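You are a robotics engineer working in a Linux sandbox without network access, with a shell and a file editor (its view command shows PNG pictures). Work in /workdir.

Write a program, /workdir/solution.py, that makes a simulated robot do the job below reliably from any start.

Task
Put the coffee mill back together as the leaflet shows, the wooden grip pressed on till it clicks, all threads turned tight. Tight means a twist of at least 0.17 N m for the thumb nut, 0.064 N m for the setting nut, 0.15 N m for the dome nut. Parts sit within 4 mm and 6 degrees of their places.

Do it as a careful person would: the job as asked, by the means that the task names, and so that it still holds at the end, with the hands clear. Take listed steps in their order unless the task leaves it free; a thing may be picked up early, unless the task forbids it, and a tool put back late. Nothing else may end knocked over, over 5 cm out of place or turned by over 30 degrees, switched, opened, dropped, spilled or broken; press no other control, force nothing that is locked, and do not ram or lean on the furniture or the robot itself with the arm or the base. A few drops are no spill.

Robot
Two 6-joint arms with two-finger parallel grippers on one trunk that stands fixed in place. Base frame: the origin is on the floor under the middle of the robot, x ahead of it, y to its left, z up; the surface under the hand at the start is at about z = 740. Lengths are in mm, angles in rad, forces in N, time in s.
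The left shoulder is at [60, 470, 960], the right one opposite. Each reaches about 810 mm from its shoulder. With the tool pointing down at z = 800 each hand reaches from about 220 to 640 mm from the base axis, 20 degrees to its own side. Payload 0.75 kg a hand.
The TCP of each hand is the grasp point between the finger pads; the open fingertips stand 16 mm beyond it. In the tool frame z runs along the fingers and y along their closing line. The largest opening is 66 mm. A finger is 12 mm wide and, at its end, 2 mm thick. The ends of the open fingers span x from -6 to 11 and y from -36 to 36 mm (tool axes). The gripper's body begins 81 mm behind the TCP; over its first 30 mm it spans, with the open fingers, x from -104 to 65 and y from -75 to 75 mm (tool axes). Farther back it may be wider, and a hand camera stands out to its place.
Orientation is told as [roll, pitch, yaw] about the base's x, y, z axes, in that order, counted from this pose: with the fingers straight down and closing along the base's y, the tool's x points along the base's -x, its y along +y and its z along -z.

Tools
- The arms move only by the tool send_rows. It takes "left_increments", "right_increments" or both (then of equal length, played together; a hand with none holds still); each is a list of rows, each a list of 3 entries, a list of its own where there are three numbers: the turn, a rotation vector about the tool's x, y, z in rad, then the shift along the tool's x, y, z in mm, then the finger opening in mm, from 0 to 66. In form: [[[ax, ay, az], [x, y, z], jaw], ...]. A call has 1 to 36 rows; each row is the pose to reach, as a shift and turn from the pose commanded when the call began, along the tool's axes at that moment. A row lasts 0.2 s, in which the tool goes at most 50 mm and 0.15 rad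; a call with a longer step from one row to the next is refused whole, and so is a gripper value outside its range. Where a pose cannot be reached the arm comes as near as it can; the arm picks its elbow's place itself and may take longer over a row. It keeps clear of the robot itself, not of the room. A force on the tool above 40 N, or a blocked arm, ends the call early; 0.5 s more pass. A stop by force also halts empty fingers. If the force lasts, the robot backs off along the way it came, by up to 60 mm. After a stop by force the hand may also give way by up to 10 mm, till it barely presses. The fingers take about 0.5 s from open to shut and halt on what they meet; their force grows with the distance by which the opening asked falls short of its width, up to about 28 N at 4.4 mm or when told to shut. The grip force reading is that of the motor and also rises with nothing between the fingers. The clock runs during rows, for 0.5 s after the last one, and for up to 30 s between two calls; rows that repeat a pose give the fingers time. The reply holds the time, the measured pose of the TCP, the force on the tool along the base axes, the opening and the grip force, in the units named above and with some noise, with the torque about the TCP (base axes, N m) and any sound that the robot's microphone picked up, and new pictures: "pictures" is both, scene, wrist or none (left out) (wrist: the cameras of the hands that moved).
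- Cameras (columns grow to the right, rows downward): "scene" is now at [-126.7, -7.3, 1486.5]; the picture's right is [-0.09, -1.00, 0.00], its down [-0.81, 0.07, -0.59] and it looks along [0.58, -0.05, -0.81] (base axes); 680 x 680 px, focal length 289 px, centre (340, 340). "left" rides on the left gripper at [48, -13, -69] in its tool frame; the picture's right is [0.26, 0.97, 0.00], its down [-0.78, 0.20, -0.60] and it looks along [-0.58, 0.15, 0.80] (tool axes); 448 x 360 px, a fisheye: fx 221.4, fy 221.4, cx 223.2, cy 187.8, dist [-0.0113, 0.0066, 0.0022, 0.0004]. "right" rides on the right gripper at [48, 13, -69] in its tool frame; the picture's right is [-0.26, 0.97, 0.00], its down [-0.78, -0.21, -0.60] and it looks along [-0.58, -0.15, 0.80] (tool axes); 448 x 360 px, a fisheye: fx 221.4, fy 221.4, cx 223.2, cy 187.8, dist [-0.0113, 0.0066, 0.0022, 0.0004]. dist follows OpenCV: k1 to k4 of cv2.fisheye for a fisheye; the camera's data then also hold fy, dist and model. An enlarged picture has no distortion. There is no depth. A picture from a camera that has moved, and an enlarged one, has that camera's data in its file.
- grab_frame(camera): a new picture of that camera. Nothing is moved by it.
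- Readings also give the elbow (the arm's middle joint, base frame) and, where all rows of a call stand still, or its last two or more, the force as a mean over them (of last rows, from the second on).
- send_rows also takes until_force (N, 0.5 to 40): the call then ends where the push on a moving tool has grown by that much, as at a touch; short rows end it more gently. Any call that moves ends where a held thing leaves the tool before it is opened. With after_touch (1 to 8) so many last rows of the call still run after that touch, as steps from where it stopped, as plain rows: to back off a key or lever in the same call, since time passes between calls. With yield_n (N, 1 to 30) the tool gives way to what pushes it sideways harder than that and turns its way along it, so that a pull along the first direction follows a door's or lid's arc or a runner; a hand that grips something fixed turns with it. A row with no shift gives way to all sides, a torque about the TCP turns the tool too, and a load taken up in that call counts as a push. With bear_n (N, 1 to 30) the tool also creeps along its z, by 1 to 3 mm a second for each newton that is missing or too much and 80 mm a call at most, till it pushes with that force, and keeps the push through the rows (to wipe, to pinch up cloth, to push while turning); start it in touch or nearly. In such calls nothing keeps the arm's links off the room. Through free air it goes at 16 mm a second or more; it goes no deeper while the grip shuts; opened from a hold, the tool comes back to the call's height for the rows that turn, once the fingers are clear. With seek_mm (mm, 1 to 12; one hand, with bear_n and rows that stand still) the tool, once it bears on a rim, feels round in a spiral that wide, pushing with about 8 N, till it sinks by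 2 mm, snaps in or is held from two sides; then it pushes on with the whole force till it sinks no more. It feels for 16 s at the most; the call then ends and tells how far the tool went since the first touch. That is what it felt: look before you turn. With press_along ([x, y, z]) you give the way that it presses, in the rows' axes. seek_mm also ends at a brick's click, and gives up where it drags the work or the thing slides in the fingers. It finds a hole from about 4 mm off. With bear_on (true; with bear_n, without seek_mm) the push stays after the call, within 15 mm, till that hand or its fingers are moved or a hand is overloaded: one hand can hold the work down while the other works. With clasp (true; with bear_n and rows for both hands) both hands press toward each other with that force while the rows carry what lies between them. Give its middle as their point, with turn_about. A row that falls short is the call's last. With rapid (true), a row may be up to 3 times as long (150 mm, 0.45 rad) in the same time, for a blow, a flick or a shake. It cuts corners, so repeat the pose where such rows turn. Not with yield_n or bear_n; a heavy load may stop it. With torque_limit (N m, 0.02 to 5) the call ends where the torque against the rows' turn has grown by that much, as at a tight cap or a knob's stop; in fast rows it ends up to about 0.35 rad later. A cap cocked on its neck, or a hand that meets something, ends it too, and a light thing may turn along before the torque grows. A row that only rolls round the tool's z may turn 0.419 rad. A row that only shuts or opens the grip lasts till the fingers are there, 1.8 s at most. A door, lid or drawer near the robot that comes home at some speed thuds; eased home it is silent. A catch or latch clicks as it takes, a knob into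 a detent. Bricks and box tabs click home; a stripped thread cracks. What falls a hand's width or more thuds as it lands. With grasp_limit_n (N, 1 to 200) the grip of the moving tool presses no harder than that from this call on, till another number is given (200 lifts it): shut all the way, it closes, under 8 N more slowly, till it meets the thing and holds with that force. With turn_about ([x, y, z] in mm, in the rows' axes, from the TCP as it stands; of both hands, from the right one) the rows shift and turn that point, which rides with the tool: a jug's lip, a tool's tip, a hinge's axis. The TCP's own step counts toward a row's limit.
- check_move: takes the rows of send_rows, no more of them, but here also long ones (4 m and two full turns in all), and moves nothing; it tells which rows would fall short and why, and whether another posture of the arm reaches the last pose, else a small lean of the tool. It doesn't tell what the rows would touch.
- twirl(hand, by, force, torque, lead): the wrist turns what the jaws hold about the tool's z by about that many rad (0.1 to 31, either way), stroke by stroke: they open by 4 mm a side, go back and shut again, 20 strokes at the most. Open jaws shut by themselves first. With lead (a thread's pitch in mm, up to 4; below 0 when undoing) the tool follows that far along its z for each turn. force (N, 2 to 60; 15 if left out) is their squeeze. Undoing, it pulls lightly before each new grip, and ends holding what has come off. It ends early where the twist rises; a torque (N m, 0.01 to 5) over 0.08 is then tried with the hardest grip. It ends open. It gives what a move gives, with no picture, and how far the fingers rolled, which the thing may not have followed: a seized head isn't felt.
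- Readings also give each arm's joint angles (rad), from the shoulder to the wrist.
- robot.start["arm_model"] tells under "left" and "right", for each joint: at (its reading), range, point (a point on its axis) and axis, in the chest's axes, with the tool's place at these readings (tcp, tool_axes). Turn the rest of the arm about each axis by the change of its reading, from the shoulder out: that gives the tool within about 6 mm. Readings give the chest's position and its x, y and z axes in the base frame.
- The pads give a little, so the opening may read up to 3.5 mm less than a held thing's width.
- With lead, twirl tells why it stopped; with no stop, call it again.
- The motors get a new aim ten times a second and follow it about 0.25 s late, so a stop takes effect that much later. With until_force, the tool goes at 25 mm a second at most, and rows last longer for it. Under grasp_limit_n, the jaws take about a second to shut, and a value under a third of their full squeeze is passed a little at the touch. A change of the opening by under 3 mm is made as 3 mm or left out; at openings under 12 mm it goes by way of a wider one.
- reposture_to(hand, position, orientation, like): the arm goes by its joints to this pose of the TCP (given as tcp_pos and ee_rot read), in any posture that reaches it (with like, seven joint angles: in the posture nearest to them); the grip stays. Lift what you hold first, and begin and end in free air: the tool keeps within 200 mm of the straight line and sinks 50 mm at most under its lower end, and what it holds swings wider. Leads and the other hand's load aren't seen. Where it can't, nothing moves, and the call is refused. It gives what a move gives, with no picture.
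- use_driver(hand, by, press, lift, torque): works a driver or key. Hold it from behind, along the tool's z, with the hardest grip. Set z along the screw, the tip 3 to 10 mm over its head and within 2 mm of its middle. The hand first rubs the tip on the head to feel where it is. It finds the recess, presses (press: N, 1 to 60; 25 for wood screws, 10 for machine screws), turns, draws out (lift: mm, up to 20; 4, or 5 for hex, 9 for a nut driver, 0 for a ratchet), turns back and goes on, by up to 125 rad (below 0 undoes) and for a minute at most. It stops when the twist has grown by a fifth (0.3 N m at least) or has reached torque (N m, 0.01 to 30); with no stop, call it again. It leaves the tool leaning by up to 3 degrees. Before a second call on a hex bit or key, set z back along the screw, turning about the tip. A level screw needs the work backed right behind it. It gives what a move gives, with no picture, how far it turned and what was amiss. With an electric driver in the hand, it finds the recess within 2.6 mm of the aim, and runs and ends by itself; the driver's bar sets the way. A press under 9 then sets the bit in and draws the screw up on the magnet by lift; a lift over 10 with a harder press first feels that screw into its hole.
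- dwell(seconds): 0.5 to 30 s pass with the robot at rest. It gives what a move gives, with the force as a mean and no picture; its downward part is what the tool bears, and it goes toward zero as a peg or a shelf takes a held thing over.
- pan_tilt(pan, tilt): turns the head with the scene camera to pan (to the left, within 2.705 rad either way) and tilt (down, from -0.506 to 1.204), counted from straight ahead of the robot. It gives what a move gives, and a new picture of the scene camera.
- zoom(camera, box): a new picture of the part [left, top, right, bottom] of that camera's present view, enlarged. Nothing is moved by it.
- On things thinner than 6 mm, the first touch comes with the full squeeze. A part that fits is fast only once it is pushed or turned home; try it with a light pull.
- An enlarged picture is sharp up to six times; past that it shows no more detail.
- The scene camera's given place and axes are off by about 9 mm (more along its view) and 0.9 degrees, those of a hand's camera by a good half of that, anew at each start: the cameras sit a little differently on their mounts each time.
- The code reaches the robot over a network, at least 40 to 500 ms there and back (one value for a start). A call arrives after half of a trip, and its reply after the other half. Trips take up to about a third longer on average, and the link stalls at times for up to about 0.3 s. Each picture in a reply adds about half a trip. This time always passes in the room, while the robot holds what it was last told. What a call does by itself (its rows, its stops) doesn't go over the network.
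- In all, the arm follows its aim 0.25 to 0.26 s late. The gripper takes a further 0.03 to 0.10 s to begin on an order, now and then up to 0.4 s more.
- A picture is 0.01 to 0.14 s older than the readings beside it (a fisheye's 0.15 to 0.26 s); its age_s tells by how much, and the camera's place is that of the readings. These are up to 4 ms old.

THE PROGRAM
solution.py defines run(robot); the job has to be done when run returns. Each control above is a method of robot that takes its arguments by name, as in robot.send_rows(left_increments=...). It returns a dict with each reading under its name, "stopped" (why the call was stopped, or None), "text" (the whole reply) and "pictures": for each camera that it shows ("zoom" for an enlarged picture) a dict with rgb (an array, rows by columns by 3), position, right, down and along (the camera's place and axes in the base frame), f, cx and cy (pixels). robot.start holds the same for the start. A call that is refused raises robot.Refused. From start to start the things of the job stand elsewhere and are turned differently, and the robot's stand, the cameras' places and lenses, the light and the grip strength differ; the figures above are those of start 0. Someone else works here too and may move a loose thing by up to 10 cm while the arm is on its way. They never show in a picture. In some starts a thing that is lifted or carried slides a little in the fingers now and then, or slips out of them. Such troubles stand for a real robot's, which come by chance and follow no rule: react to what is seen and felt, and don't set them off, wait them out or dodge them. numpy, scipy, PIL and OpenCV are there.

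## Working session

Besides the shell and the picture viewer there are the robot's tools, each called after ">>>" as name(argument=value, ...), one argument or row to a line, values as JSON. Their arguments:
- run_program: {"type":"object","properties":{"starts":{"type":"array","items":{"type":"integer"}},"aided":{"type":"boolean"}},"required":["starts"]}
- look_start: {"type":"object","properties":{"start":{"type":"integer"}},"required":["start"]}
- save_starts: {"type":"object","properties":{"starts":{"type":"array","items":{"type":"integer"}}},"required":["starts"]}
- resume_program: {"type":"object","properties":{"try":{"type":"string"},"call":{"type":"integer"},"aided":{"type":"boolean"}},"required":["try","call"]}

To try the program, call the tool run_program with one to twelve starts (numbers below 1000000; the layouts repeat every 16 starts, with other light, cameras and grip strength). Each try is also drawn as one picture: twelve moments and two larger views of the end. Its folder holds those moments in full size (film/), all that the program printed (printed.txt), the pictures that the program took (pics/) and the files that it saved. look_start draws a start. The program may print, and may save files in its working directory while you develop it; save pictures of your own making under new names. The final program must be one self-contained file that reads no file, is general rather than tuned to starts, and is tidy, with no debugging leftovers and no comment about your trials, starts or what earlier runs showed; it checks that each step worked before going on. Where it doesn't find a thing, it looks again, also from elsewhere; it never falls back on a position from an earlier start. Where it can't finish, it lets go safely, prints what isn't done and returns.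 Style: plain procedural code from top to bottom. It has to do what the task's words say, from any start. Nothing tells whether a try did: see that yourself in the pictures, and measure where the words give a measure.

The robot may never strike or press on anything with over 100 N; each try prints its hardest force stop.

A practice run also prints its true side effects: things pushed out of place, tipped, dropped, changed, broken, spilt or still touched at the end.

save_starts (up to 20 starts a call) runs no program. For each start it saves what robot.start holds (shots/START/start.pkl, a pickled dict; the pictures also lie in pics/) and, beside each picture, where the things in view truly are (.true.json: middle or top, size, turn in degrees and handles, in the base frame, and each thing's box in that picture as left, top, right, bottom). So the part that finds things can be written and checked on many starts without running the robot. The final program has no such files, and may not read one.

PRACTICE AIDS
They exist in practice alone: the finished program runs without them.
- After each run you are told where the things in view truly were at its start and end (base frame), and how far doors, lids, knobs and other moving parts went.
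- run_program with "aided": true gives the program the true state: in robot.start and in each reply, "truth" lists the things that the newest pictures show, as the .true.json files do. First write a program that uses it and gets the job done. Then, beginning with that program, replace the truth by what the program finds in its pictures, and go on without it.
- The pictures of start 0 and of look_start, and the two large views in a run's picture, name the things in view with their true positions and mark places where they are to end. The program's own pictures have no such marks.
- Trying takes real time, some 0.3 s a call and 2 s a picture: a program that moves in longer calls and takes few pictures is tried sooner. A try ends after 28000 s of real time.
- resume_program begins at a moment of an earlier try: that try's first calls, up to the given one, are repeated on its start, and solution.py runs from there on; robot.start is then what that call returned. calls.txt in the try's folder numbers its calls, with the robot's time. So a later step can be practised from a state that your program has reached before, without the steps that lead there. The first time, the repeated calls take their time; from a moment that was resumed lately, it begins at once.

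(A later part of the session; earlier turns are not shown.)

>>> run_program(
  starts=[200,201,202,203,204,205,206,207,208,209,210,211],
  aided=false,
)

```text
start 200: the program ran to its end; ended at 2672 s after 1873 calls; force stops 0; side effects: none; picture: runs/068_start200/film.png
truly, at the start (base frame, mm): mill case middle [578.0, -54.0, 812.0], turned -97.0 degrees; grounds tray middle [472.0, 68.0, 757.0], turned -96.0 degrees; top board middle [646.0, 149.0, 754.0], turned -73.0 degrees; burr ring middle [573.0, -178.0, 752.0], turned -86.0 degrees; burr spindle middle [595.0, -263.0, 797.0], turned -79.0 degrees; red hopper middle [675.0, -202.0, 756.0], turned -89.0 degrees; iron bridge middle [497.0, -220.0, 753.0], turned -112.0 degrees; white spacer middle [472.0, 163.0, 746.0], turned -63.0 degrees; mill crank middle [448.0, -199.0, 761.0], turned -112.0 degrees; brass collar middle [589.0, -382.0, 744.0], turned -82.0 degrees; thumb nut middle [394.0, 150.0, 746.0], turned -121.0 degrees; thumb nut middle [433.0, 222.0, 746.0], turned -109.0 degrees; setting nut middle [610.0, 268.0, 745.0], turned -80.0 degrees; dome nut middle [419.0, -307.0, 749.0], turned -114.0 degrees; wooden grip middle [517.0, -325.0, 759.0], turned -93.0 degrees; bridge rest middle [472.0, -210.0, 745.0], turned -112.0 degrees
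truly, at the end (base frame, mm): mill case middle [258.0, 24.0, 812.0], turned 0.0 degrees; grounds tray middle [258.0, 11.0, 767.0], turned 0.0 degrees; top board middle [258.0, 24.0, 829.0], turned 179.0 degrees; burr ring middle [258.0, 23.0, 825.0], turned -24.0 degrees; burr spindle middle [259.0, 24.0, 867.0], turned -109.0 degrees; red hopper middle [259.0, 22.0, 849.0], turned -44.0 degrees; iron bridge middle [258.0, 24.0, 868.0], turned 180.0 degrees; white spacer middle [259.0, 25.0, 877.0], turned -98.0 degrees; mill crank middle [280.0, -9.0, 904.0], turned -58.0 degrees; brass collar middle [259.0, 25.0, 911.0], turned -71.0 degrees; thumb nut middle [208.0, 24.0, 877.0], turned -177.0 degrees; thumb nut middle [308.0, 24.0, 877.0], turned -159.0 degrees; setting nut middle [259.0, 24.0, 888.0], turned -176.0 degrees; dome nut middle [259.0, 24.0, 925.0], turned 147.0 degrees; wooden grip middle [302.0, -43.0, 919.0], turned -42.0 degrees; blue xylophone bar middle [445.0, 440.0, 745.0], turned -92.0 degrees
The mill is together.

start 201: the program ran to its end; ended at 2440 s after 1923 calls; force stops 0; side effects: none; picture: runs/068_start201/film.png
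truly, at the start (base frame, mm): mill case middle [648.0, -47.0, 812.0], turned -96.0 degrees; grounds tray middle [482.0, 36.0, 757.0], turned -107.0 degrees; top board middle [642.0, 123.0, 754.0], turned -80.0 degrees; burr ring middle [573.0, -169.0, 752.0], turned -111.0 degrees; burr spindle middle [566.0, -247.0, 797.0], turned -126.0 degrees; red hopper middle [680.0, -196.0, 756.0], turned -91.0 degrees; iron bridge middle [412.0, -117.0, 753.0], turned -78.0 degrees; white spacer middle [441.0, 122.0, 746.0], turned -88.0 degrees; mill crank middle [358.0, -128.0, 761.0], turned -78.0 degrees; brass collar middle [517.0, -272.0, 744.0], turned -97.0 degrees; thumb nut middle [371.0, 39.0, 746.0], turned -59.0 degrees; thumb nut middle [438.0, 173.0, 746.0], turned -93.0 degrees; setting nut middle [539.0, 234.0, 745.0], turned -55.0 degrees; dome nut middle [446.0, -229.0, 749.0], turned -98.0 degrees; wooden grip middle [544.0, -333.0, 759.0], turned -68.0 degrees; bridge rest middle [385.0, -123.0, 745.0], turned -78.0 degrees
truly, at the end (base frame, mm): mill case middle [273.0, 22.0, 812.0], turned 4.0 degrees; grounds tray middle [274.0, 10.0, 767.0], turned 4.0 degrees; top board middle [272.0, 23.0, 829.0], turned -176.0 degrees; burr ring middle [272.0, 22.0, 825.0], turned -121.0 degrees; burr spindle middle [274.0, 22.0, 867.0], turned -167.0 degrees; red hopper middle [271.0, 22.0, 849.0], turned 3.0 degrees; iron bridge middle [273.0, 22.0, 868.0], turned -177.0 degrees; white spacer middle [274.0, 22.0, 877.0], turned -100.0 degrees; mill crank middle [291.0, -13.0, 904.0], turned -64.0 degrees; brass collar middle [274.0, 23.0, 911.0], turned 141.0 degrees; thumb nut middle [223.0, 19.0, 877.0], turned -120.0 degrees; thumb nut middle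 [323.0, 26.0, 877.0], turned -127.0 degrees; setting nut middle [274.0, 22.0, 888.0], turned -151.0 degrees; dome nut middle [274.0, 22.0, 925.0], turned -173.0 degrees; wooden grip middle [309.0, -50.0, 919.0], turned -29.0 degrees; blue xylophone bar middle [445.0, 440.0, 745.0], turned -92.0 degrees
The mill is together.

start 202: the program ran to its end; ended at 2742 s after 1785 calls; force stops 0; side effects: none; picture: runs/068_start202/film.png
truly, at the start (base frame, mm): mill case middle [625.0, -56.0, 812.0], turned -96.0 degrees; grounds tray middle [400.0, -29.0, 757.0], turned -77.0 degrees; top board middle [680.0, 160.0, 754.0], turned -70.0 degrees; burr ring middle [573.0, -211.0, 752.0], turned -76.0 degrees; burr spindle middle [502.0, -219.0, 797.0], turned -106.0 degrees; red hopper middle [669.0, -239.0, 756.0], turned -92.0 degrees; iron bridge middle [422.0, -189.0, 753.0], turned -115.0 degrees; white spacer middle [483.0, 168.0, 746.0], turned -109.0 degrees; mill crank middle [374.0, -165.0, 761.0], turned -115.0 degrees; brass collar middle [482.0, -323.0, 744.0], turned -109.0 degrees; thumb nut middle [477.0, 92.0, 746.0], turned -67.0 degrees; thumb nut middle [466.0, 263.0, 746.0], turned -88.0 degrees; setting nut middle [533.0, 255.0, 745.0], turned -84.0 degrees; dome nut middle [605.0, -363.0, 749.0], turned -63.0 degrees; wooden grip middle [658.0, -339.0, 759.0], turned -89.0 degrees; bridge rest middle [398.0, -177.0, 745.0], turned -115.0 degrees
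truly, at the end (base frame, mm): mill case middle [250.0, 19.0, 812.0], turned 4.0 degrees; grounds tray middle [252.0, 6.0, 767.0], turned 4.0 degrees; top board middle [251.0, 19.0, 829.0], turned -176.0 degrees; burr ring middle [251.0, 18.0, 825.0], turned -178.0 degrees; burr spindle middle [252.0, 19.0, 867.0], turned -176.0 degrees; red hopper middle [252.0, 18.0, 849.0], turned 17.0 degrees; iron bridge middle [251.0, 19.0, 868.0], turned -176.0 degrees; white spacer middle [252.0, 18.0, 877.0], turned -141.0 degrees; mill crank middle [269.0, -16.0, 904.0], turned -64.0 degrees; brass collar middle [252.0, 19.0, 911.0], turned -133.0 degrees; thumb nut middle [300.0, 23.0, 877.0], turned -86.0 degrees; thumb nut middle [201.0, 16.0, 877.0], turned -159.0 degrees; setting nut middle [252.0, 19.0, 888.0], turned 157.0 degrees; dome nut middle [252.0, 18.0, 925.0], turned -138.0 degrees; wooden grip middle [287.0, -53.0, 919.0], turned -47.0 degrees; blue xylophone bar middle [445.0, 440.0, 745.0], turned -92.0 degrees
The mill is together.

start 203: the program ran to its end; ended at 2639 s after 1947 calls; force stops 0; side effects: none; picture: runs/068_start203/film.png
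truly, at the start (base frame, mm): mill case middle [617.0, -64.0, 812.0], turned -90.0 degrees; grounds tray middle [438.0, 64.0, 757.0], turned -65.0 degrees; top board middle [685.0, 107.0, 754.0], turned -120.0 degrees; burr ring middle [579.0, -222.0, 752.0], turned -75.0 degrees; burr spindle middle [517.0, -133.0, 797.0], turned -85.0 degrees; red hopper middle [682.0, -190.0, 756.0], turned -93.0 degrees; iron bridge middle [453.0, -163.0, 753.0], turned -67.0 degrees; white spacer middle [468.0, 162.0, 746.0], turned -106.0 degrees; mill crank middle [403.0, -184.0, 761.0], turned -67.0 degrees; brass collar middle [339.0, -269.0, 744.0], turned -102.0 degrees; thumb nut middle [509.0, 241.0, 746.0], turned -84.0 degrees; thumb nut middle [410.0, 191.0, 746.0], turned -87.0 degrees; setting nut middle [621.0, 253.0, 745.0], turned -110.0 degrees; dome nut middle [458.0, -271.0, 749.0], turned -57.0 degrees; wooden grip middle [636.0, -304.0, 759.0], turned -116.0 degrees; bridge rest middle [428.0, -174.0, 745.0], turned -67.0 degrees
truly, at the end (base frame, mm): mill case middle [258.0, 16.0, 812.0], turned 2.0 degrees; grounds tray middle [260.0, 3.0, 767.0], turned 2.0 degrees; top board middle [259.0, 15.0, 829.0], turned -178.0 degrees; burr ring middle [259.0, 14.0, 825.0], turned -60.0 degrees; burr spindle middle [259.0, 15.0, 867.0], turned -124.0 degrees; red hopper middle [258.0, 13.0, 849.0], turned 12.0 degrees; iron bridge middle [259.0, 15.0, 868.0], turned -178.0 degrees; white spacer middle [259.0, 15.0, 877.0], turned -137.0 degrees; mill crank middle [277.0, -20.0, 904.0], turned -63.0 degrees; brass collar middle [259.0, 15.0, 911.0], turned -136.0 degrees; thumb nut middle [208.0, 14.0, 877.0], turned -130.0 degrees; thumb nut middle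 [308.0, 17.0, 877.0], turned -111.0 degrees; setting nut middle [259.0, 15.0, 888.0], turned 145.0 degrees; dome nut middle [259.0, 15.0, 925.0], turned -135.0 degrees; wooden grip middle [295.0, -57.0, 919.0], turned 105.0 degrees; blue xylophone bar middle [445.0, 440.0, 745.0], turned -92.0 degrees
Setback: stopped in row 1 (right hand): the held thing left the tool; the commanded pose is now the measured one.
The mill is together.

start 204: the program ran to its end; ended at 2654 s after 1996 calls; force stops 0; side effects: none; picture: runs/068_start204/film.png
truly, at the start (base frame, mm): mill case middle [645.0, -52.0, 812.0], turned -80.0 degrees; grounds tray middle [410.0, 35.0, 757.0], turned -56.0 degrees; top board middle [692.0, 123.0, 754.0], turned -82.0 degrees; burr ring middle [580.0, -210.0, 752.0], turned -63.0 degrees; burr spindle middle [542.0, -276.0, 797.0], turned -98.0 degrees; red hopper middle [678.0, -191.0, 756.0], turned -92.0 degrees; iron bridge middle [490.0, -160.0, 753.0], turned -95.0 degrees; white spacer middle [528.0, 121.0, 746.0], turned -86.0 degrees; mill crank middle [436.0, -154.0, 761.0], turned -95.0 degrees; brass collar middle [516.0, -356.0, 744.0], turned -99.0 degrees; thumb nut middle [561.0, 175.0, 746.0], turned -94.0 degrees; thumb nut middle [380.0, 164.0, 746.0], turned -91.0 degrees; setting nut middle [534.0, 273.0, 745.0], turned -93.0 degrees; dome nut middle [571.0, -349.0, 749.0], turned -95.0 degrees; wooden grip middle [619.0, -285.0, 759.0], turned -108.0 degrees; bridge rest middle [463.0, -157.0, 745.0], turned -95.0 degrees
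truly, at the end (base frame, mm): mill case middle [264.0, 7.0, 812.0], turned 2.0 degrees; grounds tray middle [265.0, -6.0, 767.0], turned 2.0 degrees; top board middle [263.0, 6.0, 829.0], turned -178.0 degrees; burr ring middle [264.0, 6.0, 825.0], turned 101.0 degrees; burr spindle middle [264.0, 7.0, 867.0], turned -138.0 degrees; red hopper middle [263.0, 4.0, 849.0], turned -42.0 degrees; iron bridge middle [264.0, 7.0, 868.0], turned -178.0 degrees; white spacer middle [264.0, 7.0, 877.0], turned -148.0 degrees; mill crank middle [282.0, -28.0, 904.0], turned -62.0 degrees; brass collar middle [264.0, 7.0, 911.0], turned -154.0 degrees; thumb nut middle [314.0, 9.0, 877.0], turned -114.0 degrees; thumb nut middle [214.0, 6.0, 877.0], turned -138.0 degrees; setting nut middle [264.0, 7.0, 888.0], turned 137.0 degrees; dome nut middle [264.0, 6.0, 925.0], turned -180.0 degrees; wooden grip middle [301.0, -64.0, 918.0], turned -68.0 degrees; blue xylophone bar middle [445.0, 440.0, 745.0], turned -92.0 degrees
The mill is together.

start 205: the program ran to its end; ended at 789 s after 318 calls; force stops 5, the hardest at 55 N; side effects: none; picture: runs/068_start205/film.png
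truly, at the start (base frame, mm): mill case middle [570.0, -51.0, 812.0], turned -103.0 degrees; grounds tray middle [519.0, 76.0, 757.0], turned -87.0 degrees; top board middle [687.0, 134.0, 754.0], turned -65.0 degrees; burr ring middle [566.0, -176.0, 752.0], turned -87.0 degrees; burr spindle middle [529.0, -248.0, 797.0], turned -77.0 degrees; red hopper middle [667.0, -223.0, 756.0], turned -71.0 degrees; iron bridge middle [420.0, -151.0, 753.0], turned -67.0 degrees; white spacer middle [557.0, 154.0, 746.0], turned -106.0 degrees; mill crank middle [370.0, -172.0, 761.0], turned -67.0 degrees; brass collar middle [543.0, -291.0, 744.0], turned -79.0 degrees; thumb nut middle [561.0, 226.0, 746.0], turned -62.0 degrees; thumb nut middle [379.0, 190.0, 746.0], turned -91.0 degrees; setting nut middle [506.0, 236.0, 745.0], turned -110.0 degrees; dome nut middle [587.0, -330.0, 749.0], turned -102.0 degrees; wooden grip middle [633.0, -323.0, 759.0], turned -83.0 degrees; bridge rest middle [395.0, -162.0, 745.0], turned -67.0 degrees
truly, at the end (base frame, mm): mill case middle [268.0, 51.0, 812.0], turned 29.0 degrees; grounds tray middle [519.0, 76.0, 757.0], turned -87.0 degrees; top board middle [267.0, 51.0, 829.0], turned -151.0 degrees; burr ring middle [566.0, -176.0, 752.0], turned -87.0 degrees; burr spindle middle [529.0, -248.0, 797.0], turned -77.0 degrees; red hopper middle [667.0, -223.0, 756.0], turned -71.0 degrees; iron bridge middle [420.0, -151.0, 753.0], turned -67.0 degrees; white spacer middle [557.0, 154.0, 746.0], turned -106.0 degrees; mill crank middle [370.0, -172.0, 761.0], turned -67.0 degrees; brass collar middle [543.0, -291.0, 744.0], turned -79.0 degrees; thumb nut middle [561.0, 226.0, 746.0], turned -62.0 degrees; thumb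 nut middle [379.0, 190.0, 746.0], turned -91.0 degrees; setting nut middle [506.0, 236.0, 745.0], turned -110.0 degrees; dome nut middle [587.0, -330.0, 749.0], turned -102.0 degrees; wooden grip middle [633.0, -323.0, 759.0], turned -83.0 degrees; blue xylophone bar middle [445.0, 440.0, 745.0], turned -92.0 degrees
Setback: stopped in row 1 (left hand): the held thing left the tool; the commanded pose is now the measured one.
Setback: the board is nowhere to be seen.
Setback: the mill is not where it was.
Setback: the mill is not where it was.
Setback: stopped in row 30 (left hand): the force on the tool passed its limit at 50 N (the readings are from after the stop); the commanded pose is now the measured one.
Setback: stopped in row 16 (left hand): the force on the tool passed its limit at 55 N (the readings are from after the stop); the commanded pose is now the measured one.
Setback: stopped in row 17 (left hand): the force on the tool passed its limit at 54 N (the readings are from after the stop); the commanded pose is now the measured one.
Setback: stopped in row 17 (left hand): the force on the tool passed its limit at 53 N (the readings are from after the stop); the commanded pose is now the measured one.
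Setback: stopped in row 17 (left hand): the force on the tool passed its limit at 55 N (the readings are from after the stop); the commanded pose is now the measured one.
Not done: top board, tray, shutting the tray, burr ring, spindle, hopper, bridge, first thumb nut, running it down, second thumb nut, running it down, tightening the thumb nuts, spacer, setting nut, running it down, tightening the setting nut, crank, collar, dome nut, running it down, tightening the dome nut, wooden grip, pressing the grip on, clearing the hands.

start 206: the program ran to its end; ended at 2343 s after 1754 calls; force stops 0; side effects: none; picture: runs/068_start206/film.png
truly, at the start (base frame, mm): mill case middle [652.0, -39.0, 812.0], turned -86.0 degrees; grounds tray middle [498.0, 39.0, 757.0], turned -84.0 degrees; top board middle [696.0, 151.0, 754.0], turned -122.0 degrees; burr ring middle [572.0, -187.0, 752.0], turned -92.0 degrees; burr spindle middle [527.0, -268.0, 797.0], turned -115.0 degrees; red hopper middle [665.0, -229.0, 756.0], turned -104.0 degrees; iron bridge middle [500.0, -144.0, 753.0], turned -93.0 degrees; white spacer middle [388.0, 99.0, 746.0], turned -64.0 degrees; mill crank middle [446.0, -140.0, 761.0], turned -93.0 degrees; brass collar middle [466.0, -351.0, 744.0], turned -92.0 degrees; thumb nut middle [537.0, 115.0, 746.0], turned -123.0 degrees; thumb nut middle [461.0, 175.0, 746.0], turned -103.0 degrees; setting nut middle [531.0, 252.0, 745.0], turned -112.0 degrees; dome nut middle [578.0, -332.0, 749.0], turned -126.0 degrees; wooden grip middle [705.0, -348.0, 759.0], turned -76.0 degrees; red wound bobbin middle [390.0, -810.0, 746.0], turned -90.0 degrees
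truly, at the end (base frame, mm): mill case middle [279.0, 1.0, 812.0], turned -2.0 degrees; grounds tray middle [278.0, -11.0, 767.0], turned -2.0 degrees; top board middle [280.0, 1.0, 829.0], turned 177.0 degrees; burr ring middle [280.0, 1.0, 825.0], turned -97.0 degrees; burr spindle middle [280.0, 0.0, 867.0], turned -151.0 degrees; red hopper middle [279.0, 1.0, 849.0], turned -63.0 degrees; iron bridge middle [280.0, 0.0, 868.0], turned 178.0 degrees; white spacer middle [280.0, 0.0, 877.0], turned -112.0 degrees; mill crank middle [299.0, -34.0, 904.0], turned -59.0 degrees; brass collar middle [279.0, 1.0, 911.0], turned -102.0 degrees; thumb nut middle [229.0, 3.0, 877.0], turned 159.0 degrees; thumb nut middle [329.0, -1.0, 877.0], turned -153.0 degrees; setting nut middle [280.0, 0.0, 888.0], turned 107.0 degrees; dome nut middle [280.0, 0.0, 925.0], turned 154.0 degrees; wooden grip middle [320.0, -69.0, 919.0], turned -16.0 degrees; blue xylophone bar middle [445.0, 440.0, 745.0], turned -92.0 degrees
The mill is together.

start 207: the program ran to its end; ended at 3125 s after 2080 calls; force stops 0; side effects: none; picture: runs/068_start207/film.png
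truly, at the start (base frame, mm): mill case middle [617.0, -62.0, 812.0], turned -82.0 degrees; grounds tray middle [442.0, 9.0, 757.0], turned -113.0 degrees; top board middle [687.0, 150.0, 754.0], turned -61.0 degrees; burr ring middle [575.0, -175.0, 752.0], turned -90.0 degrees; burr spindle middle [554.0, -241.0, 797.0], turned -116.0 degrees; red hopper middle [670.0, -235.0, 756.0], turned -88.0 degrees; iron bridge middle [453.0, -232.0, 753.0], turned -103.0 degrees; white spacer middle [485.0, 194.0, 746.0], turned -97.0 degrees; mill crank middle [400.0, -219.0, 761.0], turned -103.0 degrees; brass collar middle [347.0, -253.0, 744.0], turned -97.0 degrees; thumb nut middle [364.0, 103.0, 746.0], turned -90.0 degrees; thumb nut middle [399.0, 149.0, 746.0], turned -72.0 degrees; setting nut middle [542.0, 208.0, 745.0], turned -64.0 degrees; dome nut middle [514.0, -297.0, 749.0], turned -80.0 degrees; wooden grip middle [686.0, -319.0, 759.0], turned -93.0 degrees; bridge rest middle [426.0, -226.0, 745.0], turned -103.0 degrees
truly, at the end (base frame, mm): mill case middle [256.0, 10.0, 812.0], turned 4.0 degrees; grounds tray middle [258.0, -3.0, 767.0], turned 4.0 degrees; top board middle [256.0, 10.0, 829.0], turned -176.0 degrees; burr ring middle [258.0, 10.0, 825.0], turned 168.0 degrees; burr spindle middle [258.0, 9.0, 867.0], turned -155.0 degrees; red hopper middle [258.0, 11.0, 849.0], turned 9.0 degrees; iron bridge middle [257.0, 9.0, 868.0], turned -177.0 degrees; white spacer middle [258.0, 9.0, 877.0], turned -160.0 degrees; mill crank middle [275.0, -25.0, 904.0], turned -64.0 degrees; brass collar middle [258.0, 10.0, 911.0], turned -105.0 degrees; thumb nut middle [306.0, 13.0, 877.0], turned -24.0 degrees; thumb nut middle [206.0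, 6.0, 877.0], turned -154.0 degrees; setting nut middle [258.0, 9.0, 888.0], turned -143.0 degrees; dome nut middle [258.0, 9.0, 925.0], turned 175.0 degrees; wooden grip middle [293.0, -62.0, 919.0], turned -39.0 degrees; blue xylophone bar middle [445.0, 440.0, 745.0], turned -92.0 degrees
Setback: stopped in row 8 (left hand): the held thing left the tool; the commanded pose is now the measured one.
The mill is together.

start 208: the program ran to its end; ended at 2524 s after 1869 calls; force stops 0; side effects: none; picture: runs/068_start208/film.png
truly, at the start (base frame, mm): mill case middle [587.0, -48.0, 812.0], turned -91.0 degrees; grounds tray middle [486.0, 79.0, 757.0], turned -75.0 degrees; top board middle [671.0, 154.0, 754.0], turned -108.0 degrees; burr ring middle [544.0, -182.0, 752.0], turned -63.0 degrees; burr spindle middle [472.0, -231.0, 797.0], turned -118.0 degrees; red hopper middle [645.0, -235.0, 756.0], turned -97.0 degrees; iron bridge middle [391.0, -112.0, 753.0], turned -98.0 degrees; white spacer middle [524.0, 191.0, 746.0], turned -58.0 degrees; mill crank middle [338.0, -104.0, 761.0], turned -98.0 degrees; brass collar middle [510.0, -338.0, 744.0], turned -81.0 degrees; thumb nut middle [385.0, 69.0, 746.0], turned -109.0 degrees; thumb nut middle [412.0, 189.0, 746.0], turned -99.0 degrees; setting nut middle [578.0, 271.0, 745.0], turned -91.0 degrees; dome nut middle [566.0, -308.0, 749.0], turned -69.0 degrees; wooden grip middle [619.0, -355.0, 759.0], turned -96.0 degrees; bridge rest middle [364.0, -108.0, 745.0], turned -98.0 degrees
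truly, at the end (base frame, mm): mill case middle [249.0, 106.0, 812.0], turned 8.0 degrees; grounds tray middle [250.0, 93.0, 767.0], turned 8.0 degrees; top board middle [250.0, 105.0, 829.0], turned -172.0 degrees; burr ring middle [249.0, 105.0, 825.0], turned 20.0 degrees; burr spindle middle [249.0, 106.0, 867.0], turned -178.0 degrees; red hopper middle [247.0, 105.0, 849.0], turned -41.0 degrees; iron bridge middle [249.0, 105.0, 868.0], turned -172.0 degrees; white spacer middle [250.0, 106.0, 877.0], turned -94.0 degrees; mill crank middle [267.0, 71.0, 904.0], turned -64.0 degrees; brass collar middle [250.0, 107.0, 911.0], turned -91.0 degrees; thumb nut middle [200.0, 99.0, 877.0], turned 159.0 degrees; thumb nut middle [299.0, 113.0, 877.0], turned -102.0 degrees; setting nut middle [249.0, 106.0, 889.0], turned 99.0 degrees; dome nut middle [250.0, 106.0, 925.0], turned -134.0 degrees; wooden grip middle [284.0, 34.0, 918.0], turned -44.0 degrees; blue xylophone bar middle [445.0, 440.0, 745.0], turned -92.0 degrees
The mill is together.

start 209: the program ran to its end; ended at 2577 s after 1949 calls; force stops 0; side effects: none; picture: runs/068_start209/film.png
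truly, at the start (base frame, mm): mill case middle [631.0, -57.0, 812.0], turned -97.0 degrees; grounds tray middle [433.0, 22.0, 757.0], turned -96.0 degrees; top board middle [702.0, 142.0, 754.0], turned -65.0 degrees; burr ring middle [531.0, -198.0, 752.0], turned -88.0 degrees; burr spindle middle [490.0, -138.0, 797.0], turned -92.0 degrees; red hopper middle [648.0, -217.0, 756.0], turned -101.0 degrees; iron bridge middle [417.0, -140.0, 753.0], turned -99.0 degrees; white spacer middle [492.0, 95.0, 746.0], turned -60.0 degrees; mill crank middle [364.0, -131.0, 761.0], turned -99.0 degrees; brass collar middle [462.0, -251.0, 744.0], turned -98.0 degrees; thumb nut middle [400.0, 142.0, 746.0], turned -90.0 degrees; thumb nut middle [506.0, 246.0, 746.0], turned -57.0 degrees; setting nut middle [610.0, 271.0, 745.0], turned -105.0 degrees; dome nut middle [552.0, -293.0, 749.0], turned -67.0 degrees; wooden grip middle [643.0, -317.0, 759.0], turned -92.0 degrees; bridge rest middle [391.0, -136.0, 745.0], turned -99.0 degrees
truly, at the end (base frame, mm): mill case middle [271.0, -4.0, 812.0], turned 7.0 degrees; grounds tray middle [272.0, -17.0, 767.0], turned 7.0 degrees; top board middle [271.0, -5.0, 829.0], turned 7.0 degrees; burr ring middle [271.0, -5.0, 825.0], turned -128.0 degrees; burr spindle middle [271.0, -4.0, 867.0], turned 53.0 degrees; red hopper middle [270.0, -6.0, 849.0], turned 12.0 degrees; iron bridge middle [271.0, -5.0, 868.0], turned -174.0 degrees; white spacer middle [271.0, -5.0, 877.0], turned -101.0 degrees; mill crank middle [287.0, -40.0, 904.0], turned -66.0 degrees; brass collar middle [271.0, -4.0, 911.0], turned -98.0 degrees; thumb nut middle [321.0, 1.0, 877.0], turned -111.0 degrees; thumb nut middle [222.0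, -10.0, 877.0], turned -95.0 degrees; setting nut middle [271.0, -4.0, 888.0], turned -47.0 degrees; dome nut middle [271.0, -4.0, 925.0], turned -147.0 degrees; wooden grip middle [303.0, -77.0, 919.0], turned -83.0 degrees; blue xylophone bar middle [445.0, 440.0, 745.0], turned -92.0 degrees
The mill is together.

start 210: the program ran to its end; ended at 2921 s after 2147 calls; force stops 0; side effects: none; picture: runs/068_start210/film.png
truly, at the start (base frame, mm): mill case middle [613.0, -55.0, 812.0], turned -96.0 degrees; grounds tray middle [397.0, 10.0, 757.0], turned -90.0 degrees; top board middle [652.0, 161.0, 754.0], turned -74.0 degrees; burr ring middle [575.0, -182.0, 752.0], turned -120.0 degrees; burr spindle middle [554.0, -264.0, 797.0], turned -82.0 degrees; red hopper middle [676.0, -207.0, 756.0], turned -84.0 degrees; iron bridge middle [498.0, -115.0, 753.0], turned -96.0 degrees; white spacer middle [551.0, 168.0, 746.0], turned -92.0 degrees; mill crank middle [444.0, -109.0, 761.0], turned -96.0 degrees; brass collar middle [466.0, -366.0, 744.0], turned -89.0 degrees; thumb nut middle [426.0, 77.0, 746.0], turned -59.0 degrees; thumb nut middle [331.0, 108.0, 746.0], turned -122.0 degrees; setting nut middle [552.0, 273.0, 745.0], turned -106.0 degrees; dome nut middle [445.0, -201.0, 749.0], turned -108.0 degrees; wooden grip middle [578.0, -353.0, 759.0], turned -110.0 degrees; bridge rest middle [471.0, -112.0, 745.0], turned -96.0 degrees
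truly, at the end (base frame, mm): mill case middle [240.0, 22.0, 812.0], turned -3.0 degrees; grounds tray middle [239.0, 8.0, 767.0], turned -3.0 degrees; top board middle [240.0, 21.0, 829.0], turned 177.0 degrees; burr ring middle [241.0, 20.0, 825.0], turned -137.0 degrees; burr spindle middle [241.0, 21.0, 867.0], turned 177.0 degrees; red hopper middle [240.0, 19.0, 849.0], turned 23.0 degrees; iron bridge middle [241.0, 21.0, 868.0], turned 177.0 degrees; white spacer middle [241.0, 21.0, 877.0], turned -134.0 degrees; mill crank middle [259.0, -14.0, 904.0], turned -64.0 degrees; brass collar middle [242.0, 22.0, 911.0], turned -114.0 degrees; thumb nut middle [190.0, 24.0, 877.0], turned -157.0 degrees; thumb nut middle [290.0, 19.0, 877.0], turned -101.0 degrees; setting nut middle [241.0, 21.0, 888.0], turned 76.0 degrees; dome nut middle [241.0, 21.0, 925.0], turned 148.0 degrees; wooden grip middle [276.0, -51.0, 919.0], turned -68.0 degrees; blue xylophone bar middle [445.0, 440.0, 745.0], turned -92.0 degrees
The mill is together.

start 211: the program ran to its end; ended at 3572 s after 2400 calls; force stops 0; side effects: none; picture: runs/068_start211/film.png
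truly, at the start (base frame, mm): mill case middle [645.0, -58.0, 812.0], turned -100.0 degrees; grounds tray middle [484.0, 92.0, 757.0], turned -81.0 degrees; top board middle [660.0, 106.0, 754.0], turned -85.0 degrees; burr ring middle [574.0, -189.0, 752.0], turned -89.0 degrees; burr spindle middle [578.0, -248.0, 797.0], turned -74.0 degrees; red hopper middle [672.0, -227.0, 756.0], turned -94.0 degrees; iron bridge middle [492.0, -149.0, 753.0], turned -62.0 degrees; white spacer middle [524.0, 161.0, 746.0], turned -100.0 degrees; mill crank middle [444.0, -173.0, 761.0], turned -62.0 degrees; brass collar middle [414.0, -328.0, 744.0], turned -66.0 degrees; thumb nut middle [588.0, 244.0, 746.0], turned -98.0 degrees; thumb nut middle [429.0, 261.0, 746.0], turned -58.0 degrees; setting nut middle [526.0, 248.0, 745.0], turned -71.0 degrees; dome nut middle [568.0, -348.0, 749.0], turned -77.0 degrees; wooden grip middle [577.0, -299.0, 759.0], turned -69.0 degrees; bridge rest middle [468.0, -161.0, 745.0], turned -62.0 degrees
truly, at the end (base frame, mm): mill case middle [267.0, 10.0, 812.0], turned 8.0 degrees; grounds tray middle [269.0, -4.0, 767.0], turned 8.0 degrees; top board middle [267.0, 10.0, 829.0], turned -173.0 degrees; burr ring middle [267.0, 9.0, 825.0], turned -10.0 degrees; burr spindle middle [268.0, 10.0, 867.0], turned -148.0 degrees; red hopper middle [268.0, 10.0, 849.0], turned -10.0 degrees; iron bridge middle [268.0, 9.0, 868.0], turned -173.0 degrees; white spacer middle [268.0, 10.0, 877.0], turned -139.0 degrees; mill crank middle [286.0, -25.0, 904.0], turned -63.0 degrees; brass collar middle [268.0, 11.0, 911.0], turned -111.0 degrees; thumb nut middle [217.0, 3.0, 877.0], turned 136.0 degrees; thumb nut middle [316.0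, 16.0, 878.0], turned -50.0 degrees; setting nut middle [268.0, 10.0, 888.0], turned 123.0 degrees; dome nut middle [268.0, 10.0, 925.0], turned 129.0 degrees; wooden grip middle [305.0, -61.0, 918.0], turned -28.0 degrees; blue xylophone bar middle [445.0, 440.0, 745.0], turned -92.0 degrees
Setback: stopped in row 34 (right hand): the held thing left the tool; the commanded pose is now the measured one.
Setback: stopped in row 3 (left hand): the held thing left the tool; the commanded pose is now the measured one.
Setback: the crank does not turn with the dome nut.
The mill is together.
```

```bash
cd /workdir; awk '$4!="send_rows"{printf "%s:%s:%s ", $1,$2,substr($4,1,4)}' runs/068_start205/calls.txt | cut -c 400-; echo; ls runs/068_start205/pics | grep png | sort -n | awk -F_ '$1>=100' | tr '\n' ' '
```

```text
:dwel 51:78.7:grab 53:83.3:grab 55:86.9:grab 57:91.2:grab 60:102.6:zoom 88:144.3:zoom 92:164.3:zoom 107:180.7:zoom 123:205.6:zoom 125:211.8:grab 126:212.1:zoom 128:216.6:zoom 141:234.8:zoom 145:239.5:repo 151:250.9:repo 152:251.8:repo 155:261.0:zoom 157:269.2:zoom 159:275.2:zoom 160:275.4:zoom 161:275.6:zoom 163:282.7:zoom 165:290.9:dwel 166:291.0:zoom 169:305.1:zoom 171:312.4:zoom 173:322.6:zoom 175:330.7:zoom 179:351.0:zoom 181:358.2:zoom 184:370.5:zoom 186:377.8:zoom 188:385.6:zoom 189:385.8:zoom 190:386.0:zoom 192:391.5:zoom 193:391.7:zoom 195:399.0:zoom 196:399.2:zoom 200:420.4:zoom 202:427.6:zoom 205:435.0:zoom 207:442.2:zoom 210:453.8:zoom 212:461.1:zoom 215:469.8:zoom 217:477.0:zoom 223:486.6:repo 224:487.5:repo 226:494.6:zoom 228:502.7:zoom 230:508.4:zoom 231:508.6:zoom 232:508.8:zoom 234:516.8:zoom 235:517.0:zoom 237:525.1:zoom 238:525.3:zoom 241:539.9:zoom 243:548.2:dwel 244:548.3:zoom 247:566.9:zoom 248:567.1:zoom 250:575.2:zoom 251:575.4:zoom 253:586.7:zoom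 255:594.0:zoom 258:605.6:zoom 260:613.7:zoom 262:622.7:zoom 264:630.0:zoom 266:644.6:repo 273:659.5:repo 274:660.4:repo 277:676.4:repo 284:691.3:repo 285:692.1:repo 288:708.2:repo 295:723.3:repo 296:724.1:repo 299:740.2:repo 306:755.3:repo 307:756.1:repo 310:772.5:repo 317:787.6:repo 318:788.5:repo 

108_zoom.png 114_zoom.png 130_zoom.png 148_zoom.png 151_left.png 152_zoom.png 154_zoom.png 168_zoom.png 184_zoom.png 187_zoom.png 189_zoom.png 190_zoom.png 191_zoom.png 193_zoom.png 197_zoom.png 200_zoom.png 203_zoom.png 206_zoom.png 208_zoom.png 213_zoom.png 215_zoom.png 219_zoom.png 221_zoom.png 224_zoom.png 225_zoom.png 226_zoom.png 228_zoom.png 229_zoom.png 231_zoom.png 232_zoom.png 237_zoom.png 239_zoom.png 243_zoom.png 245_zoom.png 248_zoom.png 251_zoom.png 254_zoom.png 256_zoom.png 266_zoom.png 268_zoom.png 270_zoom.png 271_zoom.png 272_zoom.png 275_zoom.png 276_zoom.png 278_zoom.png 279_zoom.png 282_zoom.png 286_zoom.png 289_zoom.png 290_zoom.png 292_zoom.png 293_zoom.png 296_zoom.png 298_zoom.png 301_zoom.png 303_zoom.png 306_zoom.png 308_zoom.png 
```

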